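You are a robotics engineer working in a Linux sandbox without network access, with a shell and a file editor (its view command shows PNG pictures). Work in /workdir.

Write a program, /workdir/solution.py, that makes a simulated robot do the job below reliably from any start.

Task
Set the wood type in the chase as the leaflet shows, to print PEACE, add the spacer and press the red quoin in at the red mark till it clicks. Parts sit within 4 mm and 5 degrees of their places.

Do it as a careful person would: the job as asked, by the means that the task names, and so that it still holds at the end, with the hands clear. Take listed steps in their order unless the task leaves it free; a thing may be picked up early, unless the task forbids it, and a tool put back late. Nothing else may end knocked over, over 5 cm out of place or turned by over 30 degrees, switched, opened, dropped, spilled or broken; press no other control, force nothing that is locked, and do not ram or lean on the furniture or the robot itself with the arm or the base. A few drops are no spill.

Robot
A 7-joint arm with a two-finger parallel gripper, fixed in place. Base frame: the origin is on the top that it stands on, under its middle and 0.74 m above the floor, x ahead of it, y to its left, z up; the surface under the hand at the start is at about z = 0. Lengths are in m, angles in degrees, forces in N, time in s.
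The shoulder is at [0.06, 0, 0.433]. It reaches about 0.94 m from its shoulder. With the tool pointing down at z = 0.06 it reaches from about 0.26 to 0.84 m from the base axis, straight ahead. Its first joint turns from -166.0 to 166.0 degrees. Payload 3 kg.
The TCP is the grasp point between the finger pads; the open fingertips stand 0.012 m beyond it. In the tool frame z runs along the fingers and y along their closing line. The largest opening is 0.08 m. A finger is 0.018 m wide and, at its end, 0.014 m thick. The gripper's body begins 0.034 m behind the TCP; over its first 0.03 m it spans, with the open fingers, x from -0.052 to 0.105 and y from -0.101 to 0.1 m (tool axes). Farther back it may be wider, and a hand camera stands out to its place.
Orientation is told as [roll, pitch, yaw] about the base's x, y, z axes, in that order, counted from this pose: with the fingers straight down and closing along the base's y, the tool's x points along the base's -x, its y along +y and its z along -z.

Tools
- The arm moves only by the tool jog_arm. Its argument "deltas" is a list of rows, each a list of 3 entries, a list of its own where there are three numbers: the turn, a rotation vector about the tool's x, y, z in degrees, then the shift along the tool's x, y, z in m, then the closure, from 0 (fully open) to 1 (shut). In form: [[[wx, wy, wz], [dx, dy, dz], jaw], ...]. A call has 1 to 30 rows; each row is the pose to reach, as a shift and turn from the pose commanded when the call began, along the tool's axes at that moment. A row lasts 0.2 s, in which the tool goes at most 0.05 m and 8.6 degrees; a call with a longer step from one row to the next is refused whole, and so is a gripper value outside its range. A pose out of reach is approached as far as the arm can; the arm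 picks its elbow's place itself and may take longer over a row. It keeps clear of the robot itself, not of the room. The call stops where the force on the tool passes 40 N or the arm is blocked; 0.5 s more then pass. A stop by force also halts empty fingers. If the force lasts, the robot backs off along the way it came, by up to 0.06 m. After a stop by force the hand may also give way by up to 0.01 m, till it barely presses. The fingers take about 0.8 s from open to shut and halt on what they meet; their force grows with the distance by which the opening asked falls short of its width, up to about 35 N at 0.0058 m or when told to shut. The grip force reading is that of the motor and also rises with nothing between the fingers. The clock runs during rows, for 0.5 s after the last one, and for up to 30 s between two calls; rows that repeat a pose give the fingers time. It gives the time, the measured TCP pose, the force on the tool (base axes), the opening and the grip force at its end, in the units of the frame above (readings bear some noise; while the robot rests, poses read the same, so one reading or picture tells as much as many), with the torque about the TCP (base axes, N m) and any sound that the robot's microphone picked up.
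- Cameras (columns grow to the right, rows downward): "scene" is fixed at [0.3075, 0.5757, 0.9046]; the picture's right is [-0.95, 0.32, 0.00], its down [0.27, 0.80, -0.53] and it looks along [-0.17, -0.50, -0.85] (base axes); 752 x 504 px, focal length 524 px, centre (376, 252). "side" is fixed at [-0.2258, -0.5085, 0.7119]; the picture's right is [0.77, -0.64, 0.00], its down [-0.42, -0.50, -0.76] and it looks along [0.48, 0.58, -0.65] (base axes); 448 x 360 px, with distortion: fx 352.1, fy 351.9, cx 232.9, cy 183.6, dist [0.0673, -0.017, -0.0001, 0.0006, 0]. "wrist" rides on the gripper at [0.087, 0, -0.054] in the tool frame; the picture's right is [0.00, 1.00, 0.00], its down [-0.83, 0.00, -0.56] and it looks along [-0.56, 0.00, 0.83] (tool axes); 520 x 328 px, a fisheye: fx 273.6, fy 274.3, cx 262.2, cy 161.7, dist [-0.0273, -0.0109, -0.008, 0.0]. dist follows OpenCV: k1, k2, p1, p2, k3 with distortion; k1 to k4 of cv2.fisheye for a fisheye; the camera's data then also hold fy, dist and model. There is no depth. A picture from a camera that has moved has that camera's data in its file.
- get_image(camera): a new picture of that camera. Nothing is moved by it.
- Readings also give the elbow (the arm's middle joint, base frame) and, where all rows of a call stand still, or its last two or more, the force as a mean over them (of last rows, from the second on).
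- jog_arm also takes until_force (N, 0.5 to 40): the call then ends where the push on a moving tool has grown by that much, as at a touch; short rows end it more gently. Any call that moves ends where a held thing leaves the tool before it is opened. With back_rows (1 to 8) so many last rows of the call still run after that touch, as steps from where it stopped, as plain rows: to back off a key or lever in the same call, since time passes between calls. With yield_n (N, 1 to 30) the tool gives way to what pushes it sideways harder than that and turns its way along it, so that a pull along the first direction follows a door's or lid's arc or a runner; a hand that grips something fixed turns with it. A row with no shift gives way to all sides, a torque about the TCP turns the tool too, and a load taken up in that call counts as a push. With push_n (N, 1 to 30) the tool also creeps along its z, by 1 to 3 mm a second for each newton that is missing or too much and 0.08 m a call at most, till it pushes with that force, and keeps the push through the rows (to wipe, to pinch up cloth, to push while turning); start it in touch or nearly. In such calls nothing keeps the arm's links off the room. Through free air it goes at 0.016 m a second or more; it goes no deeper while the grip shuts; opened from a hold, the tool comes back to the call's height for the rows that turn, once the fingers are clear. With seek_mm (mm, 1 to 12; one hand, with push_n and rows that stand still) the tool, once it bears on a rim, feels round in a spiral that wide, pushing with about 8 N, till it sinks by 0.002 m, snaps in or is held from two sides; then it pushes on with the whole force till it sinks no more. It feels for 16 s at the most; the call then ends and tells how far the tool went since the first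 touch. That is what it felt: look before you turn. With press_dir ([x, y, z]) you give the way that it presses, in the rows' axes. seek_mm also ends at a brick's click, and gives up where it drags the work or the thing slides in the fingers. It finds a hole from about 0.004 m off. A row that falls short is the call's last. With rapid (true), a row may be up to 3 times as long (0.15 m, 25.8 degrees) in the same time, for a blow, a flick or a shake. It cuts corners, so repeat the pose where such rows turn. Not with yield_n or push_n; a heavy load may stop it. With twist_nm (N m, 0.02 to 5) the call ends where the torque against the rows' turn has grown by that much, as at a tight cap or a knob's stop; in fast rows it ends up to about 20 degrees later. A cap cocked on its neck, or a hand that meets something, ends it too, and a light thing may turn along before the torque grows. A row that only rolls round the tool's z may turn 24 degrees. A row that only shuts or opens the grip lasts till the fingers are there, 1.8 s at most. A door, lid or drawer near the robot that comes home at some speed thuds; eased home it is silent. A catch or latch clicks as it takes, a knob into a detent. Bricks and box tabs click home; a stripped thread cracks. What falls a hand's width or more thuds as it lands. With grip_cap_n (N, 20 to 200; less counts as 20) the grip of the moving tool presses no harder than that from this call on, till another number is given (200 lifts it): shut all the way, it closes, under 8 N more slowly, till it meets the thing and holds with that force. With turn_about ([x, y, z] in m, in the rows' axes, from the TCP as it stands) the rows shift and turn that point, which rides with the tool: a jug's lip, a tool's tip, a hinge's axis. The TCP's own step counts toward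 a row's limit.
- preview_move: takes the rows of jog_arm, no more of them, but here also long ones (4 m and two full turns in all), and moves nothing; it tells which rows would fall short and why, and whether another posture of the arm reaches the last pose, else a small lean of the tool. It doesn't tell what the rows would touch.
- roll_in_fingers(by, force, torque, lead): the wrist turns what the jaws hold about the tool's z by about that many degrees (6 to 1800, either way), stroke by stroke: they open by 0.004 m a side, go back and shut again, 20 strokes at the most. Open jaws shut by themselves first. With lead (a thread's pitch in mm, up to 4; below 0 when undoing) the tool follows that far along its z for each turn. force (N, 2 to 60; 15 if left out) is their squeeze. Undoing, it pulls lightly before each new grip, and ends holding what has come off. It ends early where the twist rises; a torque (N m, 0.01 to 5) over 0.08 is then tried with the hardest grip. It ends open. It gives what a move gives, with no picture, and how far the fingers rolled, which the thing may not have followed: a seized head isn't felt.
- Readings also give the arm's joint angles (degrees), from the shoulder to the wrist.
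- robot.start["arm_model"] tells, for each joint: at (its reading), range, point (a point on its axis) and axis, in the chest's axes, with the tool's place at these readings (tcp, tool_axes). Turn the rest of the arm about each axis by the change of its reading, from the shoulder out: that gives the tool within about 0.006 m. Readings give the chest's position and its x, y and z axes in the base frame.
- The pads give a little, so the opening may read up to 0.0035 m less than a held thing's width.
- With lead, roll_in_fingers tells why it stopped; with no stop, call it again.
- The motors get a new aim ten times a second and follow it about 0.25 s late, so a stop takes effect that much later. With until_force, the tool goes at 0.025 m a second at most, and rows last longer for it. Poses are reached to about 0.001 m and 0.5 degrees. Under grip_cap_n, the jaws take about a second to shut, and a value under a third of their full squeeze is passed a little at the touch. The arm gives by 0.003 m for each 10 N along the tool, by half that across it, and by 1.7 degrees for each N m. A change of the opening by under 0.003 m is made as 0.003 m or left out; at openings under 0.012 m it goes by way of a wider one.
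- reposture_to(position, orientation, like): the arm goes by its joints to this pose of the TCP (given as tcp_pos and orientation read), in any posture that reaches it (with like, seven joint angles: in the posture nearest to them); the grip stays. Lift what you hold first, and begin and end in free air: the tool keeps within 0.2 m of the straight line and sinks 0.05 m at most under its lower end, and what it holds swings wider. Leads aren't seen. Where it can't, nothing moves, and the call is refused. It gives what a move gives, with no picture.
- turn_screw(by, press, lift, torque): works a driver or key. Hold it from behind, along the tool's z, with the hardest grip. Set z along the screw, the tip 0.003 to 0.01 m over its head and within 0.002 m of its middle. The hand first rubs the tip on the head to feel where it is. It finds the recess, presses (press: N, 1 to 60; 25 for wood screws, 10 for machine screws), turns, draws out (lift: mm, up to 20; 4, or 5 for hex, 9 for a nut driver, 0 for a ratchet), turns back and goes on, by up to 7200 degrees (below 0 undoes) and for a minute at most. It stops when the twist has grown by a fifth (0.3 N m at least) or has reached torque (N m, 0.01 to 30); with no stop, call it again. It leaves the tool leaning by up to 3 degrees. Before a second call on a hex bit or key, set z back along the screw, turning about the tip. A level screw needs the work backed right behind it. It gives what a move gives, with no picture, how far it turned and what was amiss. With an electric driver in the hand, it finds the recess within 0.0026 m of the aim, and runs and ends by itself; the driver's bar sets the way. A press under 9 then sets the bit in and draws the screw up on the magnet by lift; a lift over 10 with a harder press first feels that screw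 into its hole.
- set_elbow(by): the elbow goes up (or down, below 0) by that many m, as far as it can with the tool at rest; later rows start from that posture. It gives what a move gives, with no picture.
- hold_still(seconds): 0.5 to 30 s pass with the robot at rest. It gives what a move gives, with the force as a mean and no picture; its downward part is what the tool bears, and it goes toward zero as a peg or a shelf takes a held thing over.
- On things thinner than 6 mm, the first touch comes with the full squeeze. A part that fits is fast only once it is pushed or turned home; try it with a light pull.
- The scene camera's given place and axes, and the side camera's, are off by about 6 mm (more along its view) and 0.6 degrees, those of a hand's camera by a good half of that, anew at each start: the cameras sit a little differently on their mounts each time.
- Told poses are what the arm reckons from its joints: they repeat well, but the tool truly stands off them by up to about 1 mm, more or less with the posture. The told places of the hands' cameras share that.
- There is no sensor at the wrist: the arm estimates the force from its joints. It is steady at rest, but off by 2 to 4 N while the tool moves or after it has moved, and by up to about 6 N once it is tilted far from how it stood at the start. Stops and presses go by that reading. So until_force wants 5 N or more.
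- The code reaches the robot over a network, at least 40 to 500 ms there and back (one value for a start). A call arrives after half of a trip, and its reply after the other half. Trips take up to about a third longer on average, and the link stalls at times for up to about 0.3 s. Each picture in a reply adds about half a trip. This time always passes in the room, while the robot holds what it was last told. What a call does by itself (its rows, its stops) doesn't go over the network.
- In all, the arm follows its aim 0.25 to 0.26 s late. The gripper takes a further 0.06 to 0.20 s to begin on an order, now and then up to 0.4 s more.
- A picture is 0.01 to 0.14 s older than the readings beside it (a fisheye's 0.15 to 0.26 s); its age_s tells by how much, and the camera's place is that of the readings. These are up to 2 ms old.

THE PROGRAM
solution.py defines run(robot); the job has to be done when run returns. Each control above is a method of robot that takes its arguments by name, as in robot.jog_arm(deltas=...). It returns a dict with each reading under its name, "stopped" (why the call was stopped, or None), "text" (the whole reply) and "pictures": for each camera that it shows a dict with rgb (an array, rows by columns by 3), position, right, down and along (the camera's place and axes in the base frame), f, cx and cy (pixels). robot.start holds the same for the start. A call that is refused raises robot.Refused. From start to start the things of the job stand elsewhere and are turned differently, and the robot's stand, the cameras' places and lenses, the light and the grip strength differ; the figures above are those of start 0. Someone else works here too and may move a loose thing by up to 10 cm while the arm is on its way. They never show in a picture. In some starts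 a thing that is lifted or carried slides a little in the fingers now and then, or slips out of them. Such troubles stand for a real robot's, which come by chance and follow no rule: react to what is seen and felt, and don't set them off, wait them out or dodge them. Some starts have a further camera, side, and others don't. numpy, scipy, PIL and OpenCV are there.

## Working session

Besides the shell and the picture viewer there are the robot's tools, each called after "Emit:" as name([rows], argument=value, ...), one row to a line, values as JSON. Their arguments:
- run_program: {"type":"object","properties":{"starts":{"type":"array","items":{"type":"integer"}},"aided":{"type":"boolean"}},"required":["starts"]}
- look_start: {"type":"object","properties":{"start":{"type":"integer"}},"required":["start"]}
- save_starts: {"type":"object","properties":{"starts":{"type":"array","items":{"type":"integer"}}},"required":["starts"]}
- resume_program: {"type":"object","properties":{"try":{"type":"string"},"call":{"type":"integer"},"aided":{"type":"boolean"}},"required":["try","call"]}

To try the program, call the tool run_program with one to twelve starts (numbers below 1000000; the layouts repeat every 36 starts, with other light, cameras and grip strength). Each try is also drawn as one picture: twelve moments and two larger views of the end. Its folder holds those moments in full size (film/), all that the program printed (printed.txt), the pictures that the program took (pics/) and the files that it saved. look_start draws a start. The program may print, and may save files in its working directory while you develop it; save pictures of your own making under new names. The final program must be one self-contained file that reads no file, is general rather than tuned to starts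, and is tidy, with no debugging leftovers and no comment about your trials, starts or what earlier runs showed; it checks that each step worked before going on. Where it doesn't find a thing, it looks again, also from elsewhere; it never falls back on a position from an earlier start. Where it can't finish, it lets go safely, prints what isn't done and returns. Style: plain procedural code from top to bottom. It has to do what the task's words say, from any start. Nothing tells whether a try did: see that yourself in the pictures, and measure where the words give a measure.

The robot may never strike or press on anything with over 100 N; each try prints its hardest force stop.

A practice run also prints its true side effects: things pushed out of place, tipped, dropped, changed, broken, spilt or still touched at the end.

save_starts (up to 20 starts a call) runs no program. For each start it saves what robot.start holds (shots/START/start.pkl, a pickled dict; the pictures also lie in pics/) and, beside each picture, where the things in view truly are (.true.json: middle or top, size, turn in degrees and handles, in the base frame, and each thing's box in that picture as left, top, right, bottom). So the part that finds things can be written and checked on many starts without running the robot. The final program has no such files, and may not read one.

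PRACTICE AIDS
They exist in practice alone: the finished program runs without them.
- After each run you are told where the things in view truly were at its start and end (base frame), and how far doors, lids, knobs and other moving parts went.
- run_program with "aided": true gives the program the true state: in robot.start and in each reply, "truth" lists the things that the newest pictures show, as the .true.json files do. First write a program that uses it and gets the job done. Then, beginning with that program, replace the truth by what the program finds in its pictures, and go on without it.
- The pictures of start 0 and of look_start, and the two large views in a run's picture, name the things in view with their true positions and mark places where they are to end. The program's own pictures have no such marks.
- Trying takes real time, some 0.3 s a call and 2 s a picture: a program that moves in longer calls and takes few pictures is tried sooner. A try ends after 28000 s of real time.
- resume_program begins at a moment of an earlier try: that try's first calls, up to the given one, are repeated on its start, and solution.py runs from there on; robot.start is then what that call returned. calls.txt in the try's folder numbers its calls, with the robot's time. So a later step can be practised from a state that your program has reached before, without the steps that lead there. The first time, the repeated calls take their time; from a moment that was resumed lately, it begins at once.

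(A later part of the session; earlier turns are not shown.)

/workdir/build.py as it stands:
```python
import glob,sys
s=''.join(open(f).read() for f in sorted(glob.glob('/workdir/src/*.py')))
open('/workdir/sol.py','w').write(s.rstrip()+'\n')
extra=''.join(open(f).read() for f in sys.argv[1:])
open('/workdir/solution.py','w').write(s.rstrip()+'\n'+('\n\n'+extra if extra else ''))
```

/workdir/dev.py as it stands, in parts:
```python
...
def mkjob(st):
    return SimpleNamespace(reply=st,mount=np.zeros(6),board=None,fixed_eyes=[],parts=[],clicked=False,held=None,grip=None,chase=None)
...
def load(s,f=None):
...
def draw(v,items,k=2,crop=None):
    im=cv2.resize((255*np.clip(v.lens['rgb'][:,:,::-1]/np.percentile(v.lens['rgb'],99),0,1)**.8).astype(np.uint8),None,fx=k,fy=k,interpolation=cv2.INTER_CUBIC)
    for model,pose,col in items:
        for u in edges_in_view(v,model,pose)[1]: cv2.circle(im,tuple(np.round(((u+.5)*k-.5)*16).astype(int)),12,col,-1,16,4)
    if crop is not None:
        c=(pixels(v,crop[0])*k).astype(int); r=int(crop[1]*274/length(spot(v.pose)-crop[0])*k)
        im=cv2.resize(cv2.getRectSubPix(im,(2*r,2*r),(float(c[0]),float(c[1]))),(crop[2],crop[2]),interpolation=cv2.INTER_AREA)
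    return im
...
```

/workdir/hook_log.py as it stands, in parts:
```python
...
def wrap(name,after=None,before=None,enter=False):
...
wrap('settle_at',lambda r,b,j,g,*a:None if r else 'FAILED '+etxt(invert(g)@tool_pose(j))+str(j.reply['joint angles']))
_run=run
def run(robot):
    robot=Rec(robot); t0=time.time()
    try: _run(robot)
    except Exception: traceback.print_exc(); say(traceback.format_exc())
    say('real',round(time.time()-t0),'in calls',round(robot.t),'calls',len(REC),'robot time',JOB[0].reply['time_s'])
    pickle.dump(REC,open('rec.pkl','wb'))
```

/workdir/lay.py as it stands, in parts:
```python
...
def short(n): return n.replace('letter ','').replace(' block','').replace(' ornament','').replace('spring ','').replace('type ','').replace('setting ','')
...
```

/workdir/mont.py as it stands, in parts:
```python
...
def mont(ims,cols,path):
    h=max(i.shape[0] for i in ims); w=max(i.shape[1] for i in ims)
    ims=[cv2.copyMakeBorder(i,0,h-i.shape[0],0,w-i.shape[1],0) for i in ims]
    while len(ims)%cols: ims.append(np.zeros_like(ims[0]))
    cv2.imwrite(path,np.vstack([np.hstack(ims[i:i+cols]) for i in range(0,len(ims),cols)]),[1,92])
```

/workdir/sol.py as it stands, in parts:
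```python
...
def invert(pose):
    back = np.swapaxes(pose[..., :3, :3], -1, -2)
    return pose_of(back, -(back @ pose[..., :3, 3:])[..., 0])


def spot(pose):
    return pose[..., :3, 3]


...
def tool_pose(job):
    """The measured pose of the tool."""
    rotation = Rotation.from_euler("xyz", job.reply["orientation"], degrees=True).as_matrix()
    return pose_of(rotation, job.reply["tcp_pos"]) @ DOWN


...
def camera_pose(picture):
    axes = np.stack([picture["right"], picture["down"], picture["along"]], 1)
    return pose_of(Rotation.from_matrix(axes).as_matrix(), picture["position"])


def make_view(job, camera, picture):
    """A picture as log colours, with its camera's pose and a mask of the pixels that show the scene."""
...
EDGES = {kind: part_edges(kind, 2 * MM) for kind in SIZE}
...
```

```bash
cd /workdir && cat runs/017_start31/log.txt | cut -c1-200
```

```text
survey #1 
 list_parts: star[-113.1, 168.2, 20.5] y-116.7 t0 q0.66 s260 v4; N[-215.2, -10.3, 20.5] y4.0 t0 q0.41 s187 v4; fir[-1.7, 164.4, 20.5] y139.2 t0 q0.49 s173 v4; A[-297.1, 4.0, 20.5] y53.8 t0 q0.49 s197 
set_part #44 fir
 inspect: #48 fir[-2.1, 163.9, 20.5] y139.1 t0 q0.59 s214 v1| true fir orna d[0.3, -0.1, -0.5] y0 t0
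 plan_pick: x -0->-0 chase [-3.0, -0.0, 1.0] c0.5
 pick #48 
  creep: #57 [0.2, -0.1, 0.2] F[1.3, 0.1, -0.1] 
 pick: True w0.0312 hover [0.0, -0.1, 0.0] [0.0, 0.0, 0.2]
 deliver #61 
  measure_grip: [-0.9, -0.4, -1.1] [-0.3, -1.1, -0.2] q0.54| true fir orna d[0.5, 0.2, 1.3] y0 t0
  refit_chase: True [0.1, -0.1, 0.4] [0.0, 0.0, 0.0]
  creep: #70 [0.3, -0.1, 0.0] F[1.6, 1.8, -0.4] 
  creep: #71 [-2.0, 0.0, 0.1] F[-0.2, 1.6, -2.0] stop
 refit_chase: True [-0.1, -0.4, 0.1] [0.0, 0.0, 0.0]
 inspect: #78 fir[108.8, -0.3, 24.0] y-0.2 t0 q0.70 s245 v1| true fir orna d[0.1, 0.0, -0.5] y-0 t0
set_part #78 P
 inspect: #83 P[-226.9, 196.7, 11.0] y-85.8 t0 q0.52 s198 v1| true letter p d[0.2, 1.1, -0.5] y0 t0
 plan_pick: y -0->-0 chase [-3.0, 0.0, 1.0] c0.8
 pick #83 
  creep: #91 [-0.0, 0.2, 0.1] F[0.9, 1.6, 1.4] 
 pick: True w0.0414 hover [-0.0, -0.0, 0.0] [0.0, 0.0, 0.1]
 deliver #95 
  measure_grip: [0.6, -0.1, -1.5] [0.8, -1.3, -0.3] q0.60| true letter p d[0.7, 0.4, 1.4] y0 t0
  refit_chase: True [0.2, 0.3, 0.5] [0.0, 0.0, -0.0]
  creep: #108 [0.3, 0.2, 0.9] F[0.4, 1.3, 0.5] 
  creep: #109 [-1.8, -0.3, -0.3] F[-3.5, 2.0, -0.6] 
 refit_chase: True [0.1, -0.0, -0.1] [0.0, 0.0, -0.0]
 inspect: #116 P[78.6, 0.1, 23.6] y0.3 t0 q0.60 s156 v1| true letter p d[0.6, -0.1, -0.5] y0 t0
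set_part #116 E
 inspect: #119 E[262.8, 65.1, 19.6] y99.1 t0 q0.53 s206 v1| true letter e d[0.3, 0.5, -0.5] y0 t0
 plan_pick: y -0->-0 chase [-3.0, -0.0, 1.0] c0.7
 pick #119 
  creep: #128 [-0.6, -0.4, -0.3] F[1.2, 1.3, -0.5] 
 pick: True w0.0414 hover [-0.0, 0.0, 0.0] [0.0, 0.0, 0.2]
 deliver #132 
  measure_grip: [1.0, 0.1, -1.1] [-0.1, -2.2, 0.3] q0.64| true letter e d[0.6, -0.3, 1.3] y-0 t0
  refit_chase: True [-0.0, -0.1, -0.0] [0.0, 0.0, 0.0]
  creep: #142 [-0.1, 0.1, 0.1] F[2.2, -0.2, -0.9] 
  creep: #143 [-1.3, -0.2, 0.9] F[-2.3, -0.4, -2.4] 
 refit_chase: True [1.0, 0.1, -0.0] [0.0, 0.0, 0.0]
 inspect: #150 E[50.1, 0.1, 23.6] y-0.1 t0 q0.62 s189 v1| true letter e d[0.7, 0.7, -0.5] y-0 t0
set_part #150 A
 inspect: #154 A[-298.6, 4.0, 19.6] y53.9 t0 q0.62 s266 v1| true letter a d[-0.1, 0.4, -0.5] y-0 t0
 plan_pick: y -0->-0 chase [-3.0, -0.0, 1.0] c0.6
 pick #154 
  creep: #162 [-0.3, -0.2, 0.2] F[1.1, 1.3, -0.3] 
 pick: True w0.0414 hover [0.0, -0.0, 0.0] [0.0, 0.0, 0.0]
 deliver #166 
  measure_grip: [-0.3, -0.0, -1.0] [0.0, -2.7, -0.0] q0.61| true letter a d[0.0, 0.4, 0.7] y0 t0
  refit_chase: True [-1.7, 0.2, 0.1] [0.0, 0.0, -0.0]
  creep: #175 [-0.8, -0.5, -0.0] F[0.6, -0.1, -0.1] stop
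  creep: #176 [-0.5, 0.4, -0.1] F[-1.8, -0.3, 0.0] 
 refit_chase: True [0.9, -0.1, 0.0] [0.0, 0.0, 0.0]
 inspect: #183 A[21.1, -0.2, 23.5] y-0.2 t0 q0.63 s195 v1| true letter a d[0.7, 0.4, -0.5] y-0 t0
set_part #183 C
 inspect: #186 C[97.4, 97.9, 19.5] y-125.2 t0 q0.50 s198 v1| true letter c d[-0.1, 0.2, -0.5] y-0 t0
 plan_pick: y -0->-0 chase [-3.0, 0.0, 1.0] c0.5
 pick #186 
  creep: #194 [0.3, 0.6, 0.4] F[-1.3, 0.6, 0.9] 
 pick: True w0.0414 hover [-0.1, -0.0, 0.0] [0.0, 0.0, -0.1]
 deliver #198 
  measure_grip: [1.5, -0.3, -1.3] [-0.6, -2.0, -0.1] q0.54| true letter c d[0.9, 0.4, 2.0] y0 t0
  refit_chase: True [0.8, -0.1, -0.2] [0.0, 0.0, -0.0]
  creep: #207 [0.3, -0.1, 0.9] F[0.8, 0.9, 1.1] 
  creep: #208 [-2.3, -0.6, -0.1] F[-1.6, 1.2, -0.4] stop
 refit_chase: True [-0.6, 0.2, 0.2] [0.0, 0.0, 0.1]
 inspect: #215 C[-10.8, -0.3, 23.5] y-0.0 t0 q0.62 s169 v1| true letter c d[0.0, 0.4, -0.5] y0 t0
set_part #215 E
 inspect: #218 E[-214.9, -79.9, 19.5] y87.9 t0 q0.56 s187 v1| true letter e d[0.4, 0.6, -0.5] y-1 t0
 plan_pick: y -0->-0 chase [-3.0, 0.0, 1.0] c0.5
 pick #218 
  creep: #226 [0.1, 0.0, -0.3] F[0.1, 1.1, -0.7] 
 pick: True w0.0414 hover [-0.3, -0.0, 0.0] [0.0, 0.0, 0.9]
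 deliver #230 
  measure_grip: [1.2, -0.2, -1.9] [-0.0, -2.8, -0.2] q0.60| true letter e d[1.2, 0.1, 2.0] y0 t0
  refit_chase: True [0.0, -0.0, -0.4] [0.0, 0.0, -0.1]
  creep: #238 [-0.1, 0.3, 0.8] F[-0.1, -1.3, 0.9] 
  creep: #239 [-0.9, -0.5, 0.2] F[-3.4, -0.7, -1.7] 
 refit_chase: True [0.3, -0.0, 0.1] [0.0, 0.0, 0.1]
 inspect: #246 E[-39.0, 0.4, 23.8] y0.1 t0 q0.62 s188 v1| true letter e d[0.5, 1.0, -0.5] y0 t0
set_part #246 star
 inspect: #249 star[-114.1, 168.1, 19.8] y-116.7 t0 q0.75 s264 v1| true star orn d[0.2, 0.4, -0.5] y0 t0
 plan_pick: y -0->-0 chase [-3.0, 0.0, 1.0] c0.5
 pick #249 
  creep: #258 [-0.5, -0.4, 0.2] F[0.8, 0.6, 0.2] 
 pick: True w0.0414 hover [-0.1, -0.1, 0.0] [0.0, 0.0, -0.1]
 deliver #262 
  measure_grip: [0.8, -0.2, -0.5] [-0.1, -1.2, -0.2] q0.58| true star orn d[-0.6, 0.4, -0.1] y-0 t0
  refit_chase: True [0.0, 0.1, 0.0] [0.0, 0.0, -0.0]
  creep: #271 [0.2, -0.3, -0.5] F[-0.1, 0.8, 1.4] 
  creep: #272 [-2.2, 0.1, 0.3] F[-2.8, 0.7, -0.5] stop
 refit_chase: True [-0.5, -0.1, 0.1] [0.0, 0.0, 0.1]
 inspect: #279 star[-69.6, -0.0, 23.6] y-0.1 t0 q0.83 s225 v1| true star orn d[0.4, 0.5, -0.5] y-0 t0
set_part #279 spacer
 inspect: #287 spacer[358.4, 182.5, 15.7] y177.9 t20 q0.71 s119 v2| true spacer b d[0.5, 0.3, 0.5] y-0 t21
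 plan_pick: y 0->-0 chase [-3.0, -0.0, 1.0] c1.5
 pick #287 
  creep: #297 [0.3, -0.1, 0.3] F[-0.4, 0.1, 0.5] 
 pick: True w0.0412 hover [0.0, -0.1, -0.1] [0.0, 0.3, -0.1]
 deliver #301 
  measure_grip: [1.0, -0.1, -1.1] [0.3, -2.9, -0.6] q0.76| true spacer b d[0.3, -0.1, 1.0] y1 t1
  refit_chase: True [-0.0, -0.1, 0.0] [0.0, 0.0, -0.1]
  creep: #313 [0.5, -0.3, 0.1] F[1.3, 0.0, 1.2] 
  creep: #314 [-1.2, 0.1, 0.3] F[-3.0, -0.1, -0.6] 
 refit_chase: True [-0.1, 0.4, -0.1] [0.0, 0.0, 0.0]
 refit_chase: True [-0.8, -0.1, -0.0] [0.0, 0.0, 0.0]
 inspect: #325 spacer[-96.2, -0.3, 21.8] y-0.3 t0 q0.60 s66 v2| true spacer b d[-0.2, 0.6, -0.5] y-0 t0
set_part #325 quoin
 inspect: #337 quoin[195.6, -44.3, 16.3] y-107.2 t90 q0.87 s184 v3| true spring q d[0.3, 0.4, 0.0] y-178 t90
 plan_pick: y -30->44 board [215.9, 139.9, -2.9] c7.4
 pick #337 
  creep: #346 [0.6, 0.0, -0.1] F[3.3, 1.4, 0.4] 
 pick: True w0.0414 hover [0.0, 0.0, -0.1] [0.0, 0.0, -0.0]
 deliver #350 
  measure_grip: [1.0, 0.0, -0.5] [0.2, 1.0, -0.1] q0.96| true spring q d[-0.4, -0.1, 0.2] y180 t16
  creep: #358 [-0.4, 0.1, 0.4] F[-1.3, -1.9, 4.2] 
 inspect: #366 quoin[96.9, 142.1, 18.8] y-30.1 t0 q0.81 s204 v1| true spring q d[-0.1, 0.8, -0.5] y180 t0
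 plan_pick: y -0->-0 chase [0.0, 0.0, 1.0] c0.6
 pick #366 
  creep: #373 [-0.2, -0.5, 0.3] F[1.3, 0.9, -0.3] 
 pick: True w0.0414 hover [-0.1, 0.0, 0.0] [0.0, 0.0, 0.1]
 deliver #377 
  measure_grip: [1.1, -0.2, -1.2] [-0.2, -0.5, 0.1] q0.93| true spring q d[1.1, 0.4, 0.8] y-180 t0
  refit_chase: True [0.0, -0.4, 0.1] [0.0, 0.0, 0.0]
  creep: #385 [-0.1, -0.1, 0.8] F[2.1, 1.3, 0.8] 
 refit_chase: True [1.1, 0.2, -0.3] [0.0, 0.0, 0.1]
 refit_chase: True [-0.6, -0.0, -0.4] [0.0, 0.0, -0.0]
 inspect: #396 quoin[-115.1, -0.5, 23.4] y-0.3 t0 q0.48 s116 v2| true spring q d[1.1, -0.0, -1.5] y180 t0
 press_quoin #396 
  creep: #401 [-0.2, 0.7, -0.1] F[0.9, 0.4, 1.1] 
  # 402 HEARD snap jog_arm [-1.0, -1.5, 1.3]
  creep: #402 [-0.3, 0.7, 9.7] F[1.8, 0.4, 1.3] stop
 refit_chase: True [0.8, 0.1, 0.6] [0.0, 0.0, 0.0]
 inspect: #409 quoin[-117.9, 0.7, 22.8] y179.7 t0 q0.76 s149 v1| true spring q d[-0.2, 0.6, -0.5] y-0 t0
stand_clear #409 
real 544 in calls 499 calls 412 robot time 562.5
```

View /workdir/runs/017_start31/film.png

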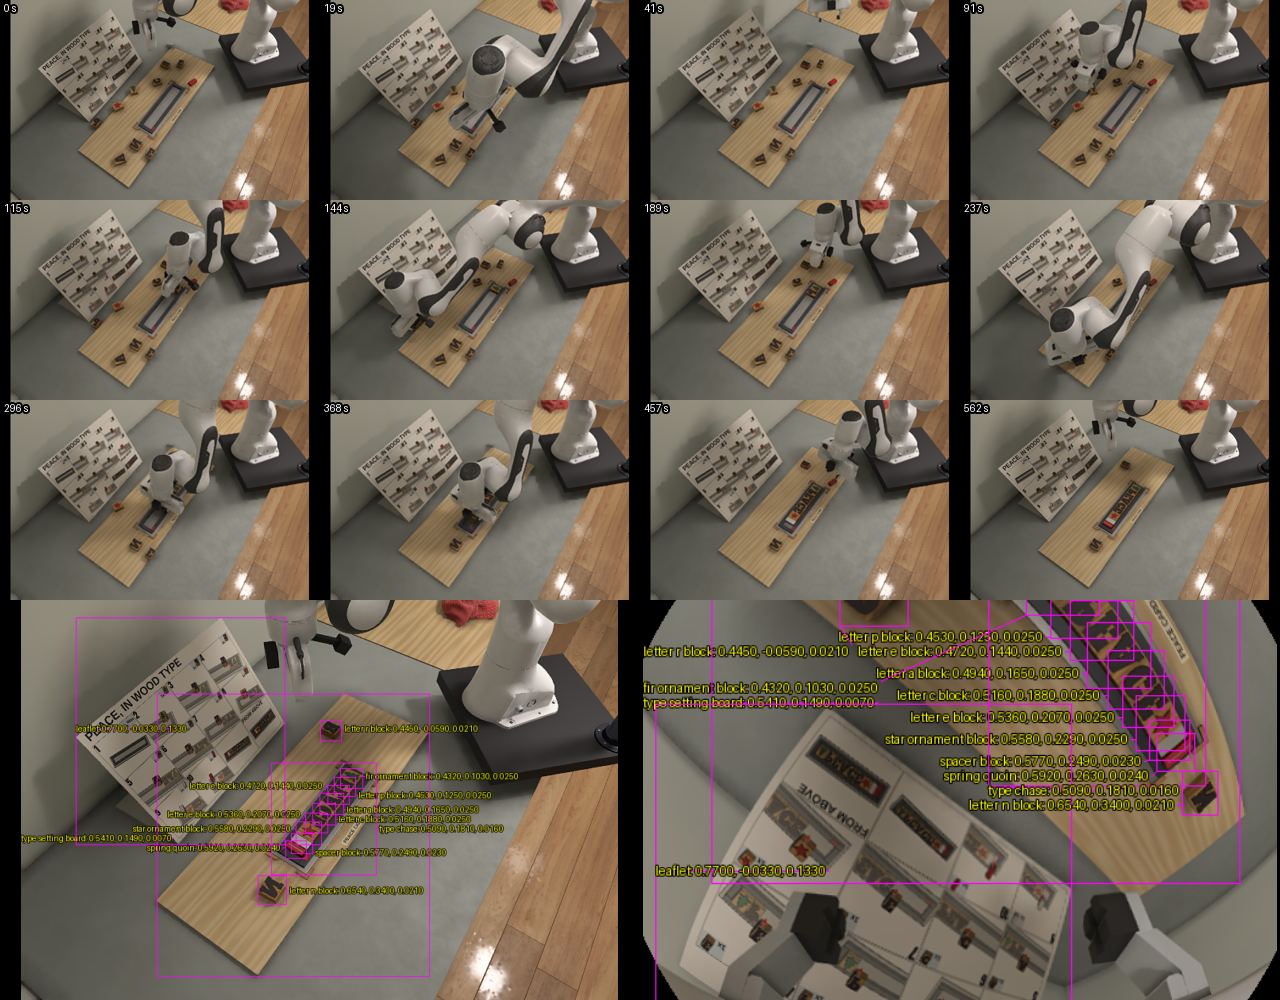

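```bash
cd /workdir && python3 - <<'EOF'
s=open('hook_log.py').read()
s=s.replace("_run=run\n","""SNAP=[]
def snap(name,j,**k): SNAP.append(dict(name=name,n=len(REC),mount=j.mount.copy(),board=j.board,chase=j.chase,leaflet=j.leaflet,colour=j.board_colour,grip=j.grip,held=j.held and j.held.kind,parts=[(p.kind,p.pose.copy(),p.placed,p is j.held) for p in j.parts],**k))
for n in ('measure_grip','inspect','pick','refit_chase'):
    wrap(n,lambda r,b,j,*a,n=n:snap(n+'>',j),lambda j,*a,n=n:snap(n,j))
_run=run
""").replace("pickle.dump(REC,open('rec.pkl','wb'))","pickle.dump(REC,open('rec.pkl','wb')); pickle.dump(SNAP,open('snap.pkl','wb'))")
open('hook_log.py','w').write(s)
s=open('dev.py').read()
s+='''
class Run:
    def __init__(s,d):
        s.d=glob.glob(f'/workdir/runs/{d}')[0]; s.rec=pickle.load(open(s.d+'/rec.pkl','rb')); s.snap=pickle.load(open(s.d+'/snap.pkl','rb'))
    def job(s,sn):
        st=s.rec[0][3]; job=mkjob(st); job.lens=st['pictures']['wrist']; job.wrist_camera=invert(tool_pose(job))@camera_pose(job.lens)
        job.mount,job.board,job.chase,job.leaflet,job.board_colour,job.grip=[sn[k] for k in('mount','board','chase','leaflet','colour','grip')]; job.leaflet_doubt=.004
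        job.fixed_eyes=[p['position'] for c,p in st['pictures'].items() if c!='wrist']
        for k,p,pl,h in sn['parts']:
            job.parts.append(SimpleNamespace(kind=k,pose=p.copy(),placed=pl,named=True,views=[],guesses=[]))
            if h: job.held=job.parts[-1]
        job.reply=[o for _,_,_,o in s.rec[:sn['n']] if 'tcp_pos' in o][-1]
        return job
    def view(s,job,n):
        """last picture before call n"""
        i=max(i for i in range(n) if s.rec[i][0]=='get_image'); keep=job.reply; job.reply=s.rec[i-1][3]
        c=s.rec[i][2]['camera']; v=make_view(job,c,s.rec[i][3]['pictures'][c]); job.reply=keep; v.n=i
        v.truth=[dict(t,name=lay.short(t['name'])) for t in s.rec[i][3].get('truth',[])]; return v
    def at(s,n,name=None):
        return s.job([x for x in s.snap if x['n']<=n and (name is None or x['name']==name)][-1])
'''
open('dev.py','w').write(s)
EOF
python3 build.py hook_log.py
```

```text
(no output)
```

Emit:
run_program(starts=[0,6,8,11,12,13,15,28], aided=true)

```text
start 0: the program ran to its end; ended at 1101 s after 733 calls; force stops 0; side effects: none; picture: runs/018_start0/film.png
truly, at the start (base frame, m): spacer block middle [0.3, -0.173, 0.019], turned -65.0 degrees; star ornament block middle [0.403, 0.194, 0.021], turned 62.0 degrees; letter e block middle [0.167, -0.226, 0.021], turned 98.0 degrees; letter c block middle [0.32, -0.003, 0.021], turned 168.0 degrees; letter a block middle [0.157, 0.3, 0.021], turned 176.0 degrees; letter e block middle [0.225, 0.411, 0.021], turned -142.0 degrees; letter p block middle [0.332, 0.142, 0.021], turned -123.0 degrees; fir ornament block middle [0.32, 0.216, 0.021], turned 161.0 degrees; spring quoin middle [0.274, -0.25, 0.017], turned -80.0 degrees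; letter r block middle [0.357, -0.127, 0.021], turned -90.0 degrees
truly, at the end (base frame, m): spacer block middle [0.232, 0.184, 0.023], turned 118.0 degrees; star ornament block middle [0.232, 0.157, 0.025], turned -90.0 degrees; letter e block middle [0.233, 0.035, 0.025], turned -90.0 degrees; letter c block middle [0.232, 0.097, 0.025], turned -90.0 degrees; letter a block middle [0.232, 0.065, 0.025], turned -90.0 degrees; letter e block middle [0.232, 0.125, 0.025], turned -90.0 degrees; letter p block middle [0.232, 0.008, 0.025], turned -90.0 degrees; fir ornament block middle [0.232, -0.022, 0.025], turned -90.0 degrees; spring quoin middle [0.232, 0.204, 0.024], turned 90.0 degrees; letter r block middle [0.357, -0.127, 0.021], turned -90.0 degrees
PEACE is set, and the quoin has clicked home.

start 6: the program ran to its end; ended at 921 s after 556 calls; force stops 0; side effects: none; picture: runs/018_start6/film.png
truly, at the start (base frame, m): spacer block middle [0.393, 0.202, 0.015], turned -13.0 degrees; star ornament block middle [0.714, 0.117, 0.017], turned -133.0 degrees; letter e block middle [0.394, -0.002, 0.021], turned -26.0 degrees; letter c block middle [0.632, 0.032, 0.016], turned -43.0 degrees; letter a block middle [0.742, 0.478, 0.017], turned -144.0 degrees; letter e block middle [0.704, 0.306, 0.021], turned 122.0 degrees; letter p block middle [0.728, 0.189, 0.021], turned 134.0 degrees; fir ornament block middle [0.501, 0.003, 0.021], turned 126.0 degrees; spring quoin middle [0.429, -0.14, 0.017], turned -52.0 degrees; type chase middle [0.509, 0.181, 0.016], turned -135.0 degrees
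truly, at the end (base frame, m): spacer block middle [0.577, 0.25, 0.023], turned 45.0 degrees; star ornament block middle [0.558, 0.229, 0.025], turned -135.0 degrees; letter e block middle [0.472, 0.144, 0.025], turned -135.0 degrees; letter c block middle [0.516, 0.187, 0.025], turned -135.0 degrees; letter a block middle [0.493, 0.165, 0.025], turned -135.0 degrees; letter e block middle [0.536, 0.207, 0.025], turned -135.0 degrees; letter p block middle [0.453, 0.125, 0.025], turned -135.0 degrees; fir ornament block middle [0.432, 0.103, 0.025], turned -135.0 degrees; spring quoin middle [0.591, 0.263, 0.024], turned -135.0 degrees; type chase middle [0.509, 0.181, 0.016], turned -135.0 degrees
PEACE is set, and the quoin has clicked home.

start 8: the program ran to its end; ended at 866 s after 504 calls; force stops 0; side effects: none; picture: runs/018_start8/film.png
truly, at the start (base frame, m): spacer block middle [0.309, -0.503, 0.019], turned -166.0 degrees; star ornament block middle [0.391, -0.098, 0.021], turned -139.0 degrees; letter e block middle [0.162, -0.48, 0.021], turned 105.0 degrees; letter c block middle [0.399, -0.333, 0.021], turned -128.0 degrees; letter a block middle [0.397, 0.165, 0.017], turned 163.0 degrees; letter e block middle [0.17, 0.157, 0.018], turned -150.0 degrees; letter p block middle [0.421, -0.001, 0.017], turned 96.0 degrees; fir ornament block middle [0.42, -0.274, 0.017], turned 97.0 degrees; spring quoin middle [0.254, -0.579, 0.015], turned -90.0 degrees; letter r block middle [0.357, -0.427, 0.021], turned -90.0 degrees; type chase middle [0.232, -0.212, 0.016], turned -90.0 degrees
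truly, at the end (base frame, m): spacer block middle [0.232, -0.116, 0.023], turned -90.0 degrees; star ornament block middle [0.232, -0.144, 0.025], turned -90.0 degrees; letter e block middle [0.232, -0.265, 0.025], turned -90.0 degrees; letter c block middle [0.232, -0.203, 0.025], turned -90.0 degrees; letter a block middle [0.232, -0.235, 0.025], turned -90.0 degrees; letter e block middle [0.232, -0.175, 0.025], turned -90.0 degrees; letter p block middle [0.233, -0.292, 0.025], turned -90.0 degrees; fir ornament block middle [0.233, -0.322, 0.025], turned -90.0 degrees; spring quoin middle [0.254, -0.579, 0.015], turned -90.0 degrees; letter r block middle [0.357, -0.427, 0.021], turned -90.0 degrees; type chase middle [0.232, -0.213, 0.016], turned -90.0 degrees
Not done: the hand cannot get at the quoin. Still to be set: quoin.

start 11: the program ran to its end; ended at 637 s after 416 calls; force stops 0; side effects: none; picture: runs/018_start11/film.png
truly, at the start (base frame, m): spacer block middle [0.303, -0.103, 0.019], turned 147.0 degrees; star ornament block middle [0.726, 0.216, 0.021], turned 76.0 degrees; letter e block middle [0.411, 0.022, 0.021], turned 48.0 degrees; letter c block middle [0.649, 0.165, 0.021], turned -135.0 degrees; letter a block middle [0.711, 0.412, 0.021], turned -119.0 degrees; letter e block middle [0.764, 0.281, 0.021], turned 55.0 degrees; letter p block middle [0.541, 0.084, 0.021], turned 169.0 degrees; fir ornament block middle [0.61, 0.05, 0.021], turned 143.0 degrees; spring quoin middle [0.342, -0.157, 0.017], turned -128.0 degrees; type chase middle [0.509, 0.181, 0.016], turned -135.0 degrees; letter n block middle [0.654, 0.34, 0.021], turned -131.0 degrees
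truly, at the end (base frame, m): spacer block middle [0.577, 0.249, 0.023], turned 45.0 degrees; star ornament block middle [0.558, 0.23, 0.025], turned -135.0 degrees; letter e block middle [0.472, 0.144, 0.025], turned -135.0 degrees; letter c block middle [0.516, 0.188, 0.025], turned -135.0 degrees; letter a block middle [0.493, 0.165, 0.025], turned -135.0 degrees; letter e block middle [0.536, 0.208, 0.025], turned -135.0 degrees; letter p block middle [0.453, 0.125, 0.025], turned -135.0 degrees; fir ornament block middle [0.432, 0.104, 0.025], turned -135.0 degrees; spring quoin middle [0.591, 0.263, 0.024], turned -135.0 degrees; type chase middle [0.509, 0.181, 0.016], turned -135.0 degrees; letter n block middle [0.654, 0.34, 0.021], turned -131.0 degrees
PEACE is set, and the quoin has clicked home.

start 12: the program ran to its end; ended at 697 s after 486 calls; force stops 0; side effects: none; picture: runs/018_start12/film.png
truly, at the start (base frame, m): spacer block middle [0.25, -0.508, 0.019], turned -56.0 degrees; star ornament block middle [0.421, -0.223, 0.018], turned 108.0 degrees; letter e block middle [0.303, -0.502, 0.021], turned 178.0 degrees; letter c block middle [0.397, -0.368, 0.021], turned -34.0 degrees; letter a block middle [0.415, 0.132, 0.019], turned 125.0 degrees; letter e block middle [0.309, -0.02, 0.021], turned -143.0 degrees; letter p block middle [0.329, -0.27, 0.021], turned -175.0 degrees; fir ornament block middle [0.336, -0.19, 0.021], turned -85.0 degrees; spring quoin middle [0.163, -0.537, 0.017], turned -159.0 degrees; type chase middle [0.232, -0.212, 0.016], turned -90.0 degrees; type setting board middle [0.277, -0.212, 0.007], turned -90.0 degrees; letter r block middle [0.357, -0.427, 0.021], turned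 -90.0 degrees; leaflet middle [0.575, -0.255, 0.133], turned -91.0 degrees; letter n block middle [0.222, 0.003, 0.021], turned -86.0 degrees
truly, at the end (base frame, m): spacer block middle [0.232, -0.113, 0.023], turned -153.0 degrees; star ornament block middle [0.232, -0.143, 0.025], turned -89.0 degrees; letter e block middle [0.233, -0.264, 0.025], turned -90.0 degrees; letter c block middle [0.232, -0.202, 0.025], turned -90.0 degrees; letter a block middle [0.232, -0.234, 0.025], turned -90.0 degrees; letter e block middle [0.232, -0.174, 0.025], turned -90.0 degrees; letter p block middle [0.232, -0.291, 0.025], turned -90.0 degrees; fir ornament block middle [0.232, -0.321, 0.025], turned -90.0 degrees; spring quoin middle [0.163, -0.537, 0.017], turned -159.0 degrees; type chase middle [0.232, -0.212, 0.016], turned -90.0 degrees; type setting board middle [0.277, -0.212, 0.007], turned -90.0 degrees; letter r block middle [0.357, -0.427, 0.021], turned -90.0 degrees; leaflet middle [0.575, -0.255, 0.133], turned -91.0 degrees; letter n block middle [0.222, 0.003, 0.021], turned -86.0 degrees
The fir slipped out of the fingers.
The E slipped out of the fingers.
The A slipped out of the fingers.
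Not done: the hand cannot get at the quoin. Still to be set: quoin.

start 13: the program ran to its end; ended at 272 s after 135 calls; force stops 0; side effects: none; picture: runs/018_start13/film.png
truly, at the start (base frame, m): spacer block middle [0.325, -0.081, 0.019], turned -110.0 degrees; star ornament block middle [0.612, 0.186, 0.021], turned -103.0 degrees; letter e block middle [0.243, 0.122, 0.016], turned -41.0 degrees; letter c block middle [0.45, -0.069, 0.018], turned -145.0 degrees; letter a block middle [0.822, 0.33, 0.017], turned -41.0 degrees; letter e block middle [0.766, 0.237, 0.016], turned 126.0 degrees; letter p block middle [0.679, 0.135, 0.014], turned -44.0 degrees; fir ornament block middle [0.537, 0.018, 0.018], turned 39.0 degrees; spring quoin middle [0.289, -0.113, 0.017], turned -104.0 degrees; letter r block middle [0.375, -0.059, 0.021], turned -135.0 degrees; leaflet middle [0.683, -0.055, 0.133], turned -132.0 degrees
truly, at the end (base frame, m): spacer block middle [0.325, -0.081, 0.019], turned -110.0 degrees; star ornament block middle [0.612, 0.186, 0.021], turned -103.0 degrees; letter e block middle [0.243, 0.122, 0.016], turned -41.0 degrees; letter c block middle [0.45, -0.069, 0.018], turned -145.0 degrees; letter a block middle [0.822, 0.33, 0.017], turned -41.0 degrees; letter e block middle [0.766, 0.237, 0.016], turned 126.0 degrees; letter p block middle [0.679, 0.135, 0.014], turned -44.0 degrees; fir ornament block middle [0.694, 0.32, 0.021], turned 15.0 degrees; spring quoin middle [0.289, -0.113, 0.017], turned -104.0 degrees; letter r block middle [0.375, -0.059, 0.021], turned -135.0 degrees; leaflet middle [0.683, -0.055, 0.133], turned -132.0 degrees
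The fir slipped out of the fingers.
Not done: the fir could not be set down. Still to be set: fir, P, E, A, C, E, star, spacer, quoin.

start 15: the program ran to its end; ended at 766 s after 536 calls; force stops 0; side effects: none; picture: runs/018_start15/film.png
truly, at the start (base frame, m): spacer block middle [0.287, 0.123, 0.019], turned 124.0 degrees; star ornament block middle [0.699, 0.221, 0.021], turned 29.0 degrees; letter e block middle [0.365, -0.047, 0.021], turned 59.0 degrees; letter c block middle [0.483, -0.002, 0.021], turned 42.0 degrees; letter a block middle [0.721, 0.462, 0.021], turned -76.0 degrees; letter e block middle [0.83, 0.355, 0.021], turned 7.0 degrees; letter p block middle [0.631, 0.167, 0.021], turned -6.0 degrees; fir ornament block middle [0.57, 0.046, 0.018], turned 68.0 degrees; spring quoin middle [0.285, 0.033, 0.017], turned -34.0 degrees; letter r block middle [0.41, -0.024, 0.021], turned -135.0 degrees; leaflet middle [0.692, -0.061, 0.133], turned -135.0 degrees; type setting board middle [0.506, 0.185, 0.007], turned -135.0 degrees; type chase middle [0.474, 0.216, 0.016], turned -135.0 degrees
truly, at the end (base frame, m): spacer block middle [0.542, 0.285, 0.023], turned 45.0 degrees; star ornament block middle [0.522, 0.265, 0.025], turned -135.0 degrees; letter e block middle [0.437, 0.179, 0.025], turned -135.0 degrees; letter c block middle [0.481, 0.223, 0.025], turned -135.0 degrees; letter a block middle [0.458, 0.201, 0.025], turned -135.0 degrees; letter e block middle [0.501, 0.243, 0.025], turned -135.0 degrees; letter p block middle [0.418, 0.16, 0.025], turned -135.0 degrees; fir ornament block middle [0.397, 0.139, 0.025], turned -135.0 degrees; spring quoin middle [0.556, 0.299, 0.024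], turned 45.0 degrees; letter r block middle [0.41, -0.024, 0.021], turned -135.0 degrees; leaflet middle [0.692, -0.061, 0.133], turned -135.0 degrees; type setting board middle [0.506, 0.185, 0.007], turned -135.0 degrees; type chase middle [0.474, 0.216, 0.016], turned -135.0 degrees
PEACE is set, and the quoin has clicked home.

start 28: the program ran to its end; ended at 815 s after 484 calls; force stops 0; side effects: none; picture: runs/018_start28/film.png
truly, at the start (base frame, m): spacer block middle [0.273, 0.114, 0.01], turned 94.0 degrees; star ornament block middle [0.421, -0.344, 0.021], turned 93.0 degrees; letter e block middle [0.462, -0.093, 0.019], turned -62.0 degrees; letter c block middle [0.308, -0.298, 0.021], turned -127.0 degrees; letter a block middle [0.729, -0.385, 0.021], turned 52.0 degrees; letter e block middle [0.578, -0.425, 0.021], turned 49.0 degrees; letter p block middle [0.337, -0.22, 0.021], turned -77.0 degrees; fir ornament block middle [0.385, -0.275, 0.021], turned -110.0 degrees; spring quoin middle [0.323, 0.05, 0.014], turned 45.0 degrees; type setting board middle [0.432, -0.258, 0.007], turned 135.0 degrees; type chase middle [0.464, -0.226, 0.016], turned 135.0 degrees; leaflet middle [0.233, -0.462, 0.133], turned 135.0 degrees; letter r block middle [0.224, -0.163, 0.021], turned 135.0 degrees; letter n block middle [0.623, -0.371, 0.021], turned 139.0 degrees
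truly, at the end (base frame, m): spacer block middle [0.533, -0.294, 0.023], turned 104.0 degrees; star ornament block middle [0.513, -0.274, 0.025], turned 135.0 degrees; letter e block middle [0.427, -0.189, 0.025], turned 135.0 degrees; letter c block middle [0.471, -0.233, 0.025], turned 135.0 degrees; letter a block middle [0.448, -0.211, 0.025], turned 135.0 degrees; letter e block middle [0.491, -0.253, 0.025], turned 135.0 degrees; letter p block middle [0.408, -0.17, 0.025], turned 135.0 degrees; fir ornament block middle [0.387, -0.149, 0.025], turned 135.0 degrees; spring quoin middle [0.546, -0.308, 0.024], turned 135.0 degrees; type setting board middle [0.432, -0.258, 0.007], turned 135.0 degrees; type chase middle [0.464, -0.226, 0.016], turned 135.0 degrees; leaflet middle [0.233, -0.462, 0.133], turned 135.0 degrees; letter r block middle [0.224, -0.163, 0.021], turned 135.0 degrees; letter n block middle [0.623, -0.371, 0.021], turned 139.0 degrees
The C slipped out of the fingers.
PEACE is set, and the quoin has clicked home.
```

```bash
cd /workdir && cat > lg.sh <<'EOF'
#!/bin/bash
# lg.sh run from-pattern [lines]
sed -n "/$2/,\$p" runs/$1/log.txt | grep -v "refit_chase: True" | cut -c1-${4:-150} | head -${3:-60}
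EOF
chmod +x lg.sh; ./lg.sh 018_start0 "set_part.*spacer" 50; echo; ./lg.sh 018_start13 set_part 50; echo; ./lg.sh 018_start8 "set_part.*quoin"; ./lg.sh 018_start12 "set_part.*spacer"; tail -qn1 runs/018*/log.txt
```

```text
set_part #507 spacer
 inspect: #515 spacer[260.4, 67.6, 18.1] y24.4 t0 q0.40 s60 v2| true spacer b d[0.3, 0.0, -0.5] y-0 t0
 plan_pick: y 45->45 chase [-17.7, 0.0, 7.0] c8.3
 pick #515 
  creep: #525 [0.2, -0.2, 0.2] F[-1.5, 0.5, 0.5] 
 pick: True w0.0412 hover [0.1, 0.1, 0.0] [0.0, 0.0, -0.0]
 deliver #529 
  measure_grip: [0.2, 0.2, 0.6] [0.6, 0.1, 0.1] q0.90| true spacer b d[-0.5, -0.7, -0.2] y0 t0
  creep: #542 [0.3, -0.2, -0.3] F[-0.9, 0.6, 1.0] 
 inspect: #554 spacer[-114.8, 0.1, 22.5] y-2.1 t0 q0.31 s51 v2| true spacer b d[0.2, 0.3, -0.5] y179 t0
 push_home #554 
  creep: #558 [0.3, 0.0, -0.5] F[0.2, -1.0, 0.2] 
  creep: #559 [0.2, 0.2, -0.1] F[-0.9, 0.1, 0.1] 
  creep: #560 [-1.7, 0.3, 0.3] F[-4.0, 0.0, 0.5] 
 inspect: #572 spacer[-97.5, 0.1, 22.6] y0.9 t0 q0.32 s34 v2| true spacer b d[0.5, 0.3, -0.5] y152 t90
set_part #572 quoin
 inspect: #581 quoin[337.5, 40.2, 17.1] y-165.6 t90 q0.68 s154 v2| true spring q d[0.4, -0.3, 0.0] y-175 t90
 plan_pick: y -0->-0 board [-164.9, 102.1, -6.4] c17.3
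 pick #581 
 pick: False w0.0512 hover [0.0, -0.0, 0.0] [0.1, 0.0, -0.0]
 inspect: #599 None
 search_near #599 
  list_parts: N[-216.0, -9.9, 20.6] y4.3 t0 q0.39 s171 v4; R[214.8, 124.7, 20.6] y-0.0 t0 q0.44 s179 v4; quoin[273.3, 116.0, 17.1] y-164.0 t90 q0.75 s
 inspect: #624 quoin[273.7, 115.9, 17.1] y-164.3 t90 q0.73 s181 v2| true spring q d[0.4, 0.2, 0.0] y-175 t90
 plan_pick: y -0->-0 board [-164.9, 102.1, -6.4] c17.3
 pick #624 
  creep: #632 [0.3, -0.1, 0.3] F[-1.3, -0.8, 1.0] 
 pick: True w0.0412 hover [0.0, 0.2, -0.0] [-0.1, 0.0, 0.0]
 deliver #636 
  measure_grip: [-0.6, -0.0, -0.2] [0.0, 1.9, -0.1] q0.80| true spring q d[-0.6, 0.3, 0.1] y34 t90
  creep: #646 [-0.6, -0.2, 1.3] F[-0.7, -0.3, 0.3] stop
 inspect: #657 quoin[-280.9, 101.9, 17.1] y149.8 t90 q0.81 s185 v2| true spring q d[-0.3, -0.5, 0.0] y180 t90
 plan_pick: y -30->44 board [-164.9, 102.1, -2.1] c8.3
 pick #657 
  creep: #667 [0.0, 0.3, 0.8] F[-2.4, 0.4, -0.1] 
 pick: True w0.0412 hover [0.0, -0.4, -0.1] [-0.0, 0.0, 0.0]
 deliver #671 
  measure_grip: [0.4, 0.0, 0.6] [-0.1, 1.7, -0.0] q0.85| true spring q d[0.2, -0.3, -0.6] y180 t16
  creep: #679 [0.4, 0.4, 0.2] F[-1.6, 0.8, 0.6] 
 inspect: #687 quoin[-283.2, 104.0, 19.6] y149.7 t0 q0.68 s172 v1| true spring q d[-0.5, -0.3, -0.5] y-0 t0
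 plan_pick: x -8->-8 chase [0.0, 0.0, 7.0] c3.3
 pick #687 
  creep: #697 [0.2, 0.4, 0.8] F[-0.8, -0.2, 0.2] 
 pick: True w0.0152 hover [-0.3, -0.2, 0.0] [0.0, 0.0, 0.1]
 deliver #701 
  measure_grip: [-0.3, 0.6, -0.3] [1.6, -0.1, -0.2] q0.83| true spring q d[-0.0, -0.8, 0.2] y0 t1
  creep: #709 [0.4, 0.1, 0.5] F[-1.5, -0.4, -1.7] 
 inspect: #716 quoin[-115.5, -0.8, 23.0] y-179.8 t0 q0.61 s156 v1| true spring q d[1.2, -0.5, -1.5] y0 t0
 press_quoin #716 
  creep: #722 [-0.3, 0.2, -0.0] F[-1.6, 0.7, 0.0] 

set_part #44 fir
 inspect: #51 fir[45.8, 185.2, 17.4] y174.0 t18 q0.60 s217 v2| true fir orna d[0.4, -0.8, -0.6] y-0 t19
 plan_pick: x 18->-0 chase [-3.0, -0.0, 1.0] c0.9
 pick #51 
  creep: #58 [0.6, 0.3, -0.1] F[-0.4, -0.1, 0.8] 
 pick: True w0.0311 hover [0.1, 0.1, -0.0] [0.1, -0.0, -0.1]
 deliver #62 
  # 62 STOP reposture_to the held thing left the tool; the commanded pose is now the measured o [1.9, -0.4, 0.3]
  travel: FAILED
  go_to: FAILED
 inspect: #75 None
 search_near #75 
  list_parts: star[-126.5, 119.3, 20.5] y32.1 t0 q0.61 s241 v4; R[214.8, 125.8, 20.5] y0.2 t0 q0.42 s178 v4; A[-376.6, 166.4, 16.0] y93.0 t16 q0.43 s1
 inspect: #104 fir[40.9, 237.6, 11.5] y5.7 t180 q0.39 s79 v3| true fir orna d[-0.3, 7.7, -5.5] y-177 t159
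 plan_pick: x -23->52 board [-388.9, 83.0, 7.9] c17.6
 pick #104 
  creep: #113 [-0.2, -0.2, -0.2] F[0.5, -0.5, -1.4] 
 pick: True w0.0312 hover [0.4, 0.2, 0.0] [0.0, 0.0, 1.5]
 deliver #117 
  measure_grip: [-2.8, -0.5, -1.6] [-0.4, -28.2, -3.1] q0.65| true fir orna d[0.4, 0.0, -10.0] y-178 t127
stand_clear #128 
 creep: #128 [0.0, 0.0, 0.8] F[-0.6, 2.1, 0.6] 
real 397 in calls 196 calls 136 robot time 271.9

set_part #494 quoin
 inspect: #502 quoin[367.7, 21.5, 13.7] y-1.4 t111 q0.79 s147 v2| true spring q d[0.6, 1.3, -0.9] y-1 t110
 plan_pick: NONE
stand_clear #502 
real 1066 in calls 885 calls 505 robot time 865.9
set_part #408 spacer
 inspect: #416 spacer[296.4, 18.2, 18.4] y33.8 t0 q0.32 s55 v2| true spacer b d[-0.4, 0.4, -0.5] y-0 t0
 plan_pick: x -22->-22 chase [-17.7, 0.0, 5.0] c6.5
 pick #416 
  creep: #422 [-0.2, -0.4, 0.0] F[-0.4, 0.6, -1.7] 
 pick: True w0.0182 hover [0.1, -0.0, 0.0] [0.0, 0.0, 0.1]
 deliver #426 
  measure_grip: [1.5, 0.3, -1.0] [0.6, 0.3, 1.2] q0.69| true spacer b d[0.2, 1.0, 0.7] y-0 t0
  creep: #437 [0.8, 0.4, -0.4] F[-0.3, 2.4, -1.4] 
 inspect: #452 spacer[-114.2, -0.1, 23.1] y1.3 t0 q0.34 s49 v3| true spacer b d[0.5, 0.2, -0.5] y-180 t0
 push_home #452 
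  creep: #457 [-0.3, 0.5, -0.2] F[-1.6, 1.4, -2.1] 
  creep: #458 [-0.2, -0.1, -0.0] F[-1.0, 1.9, -1.4] 
  creep: #459 [-0.7, -0.3, -0.2] F[-4.3, 2.4, -0.5] 
 inspect: #471 spacer[-98.0, 0.3, 22.9] y0.6 t0 q0.35 s40 v2| true spacer b d[0.5, 0.5, -0.5] y64 t90
set_part #471 quoin
 inspect: #484 quoin[326.3, -68.6, 17.4] y-67.1 t90 q0.71 s162 v3| true spring q d[0.8, 0.6, 0.0] y2 t90
 plan_pick: NONE
stand_clear #484 
real 843 in calls 667 calls 487 robot time 697.2
real 1332 in calls 1136 calls 734 robot time 1100.7
real 710 in calls 560 calls 417 robot time 637.3
real 843 in calls 667 calls 487 robot time 697.2
real 397 in calls 196 calls 136 robot time 271.9
real 934 in calls 786 calls 537 robot time 765.6
real 987 in calls 829 calls 485 robot time 815.2
real 1060 in calls 897 calls 557 robot time 921.3
real 1066 in calls 885 calls 505 robot time 865.9
```

```bash
cd /workdir && cat > t5.py <<'EOF'
from dev import *
ims=[]
for d in ('018_start11','018_start15'):
    R=Run(d); S=[s for s in R.snap if s['name'].startswith('measure_grip')]
    for a,b in list(zip(S[::2],S[1::2]))[1:8:3]:
        j=R.job(a); v=R.view(j,a['n']); k=a['held']
        ims.append(draw(v,[(EDGES[k],v.tool@invert(a['grip']),(0,255,0)),(EDGES[k],v.tool@invert(b['grip']),(0,0,255))],4,(spot(v.tool@invert(a['grip'])),.038,460)))
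for d in ('018_start0','018_start28','018_start12','018_start6'):
    R=Run(d); S=[s for s in R.snap if s['name']=='measure_grip' and s['held']=='spacer']
    a=S[0]; j=R.job(a); v=R.view(j,a['n']); ims.append(draw(v,[],4,(spot(v.tool@invert(a['grip'])),.038,460)))
    if len(ims)==9: break
mont(ims,3,'v/a.jpg')
EOF
python3 t5.py
```

```text
(no output)
```

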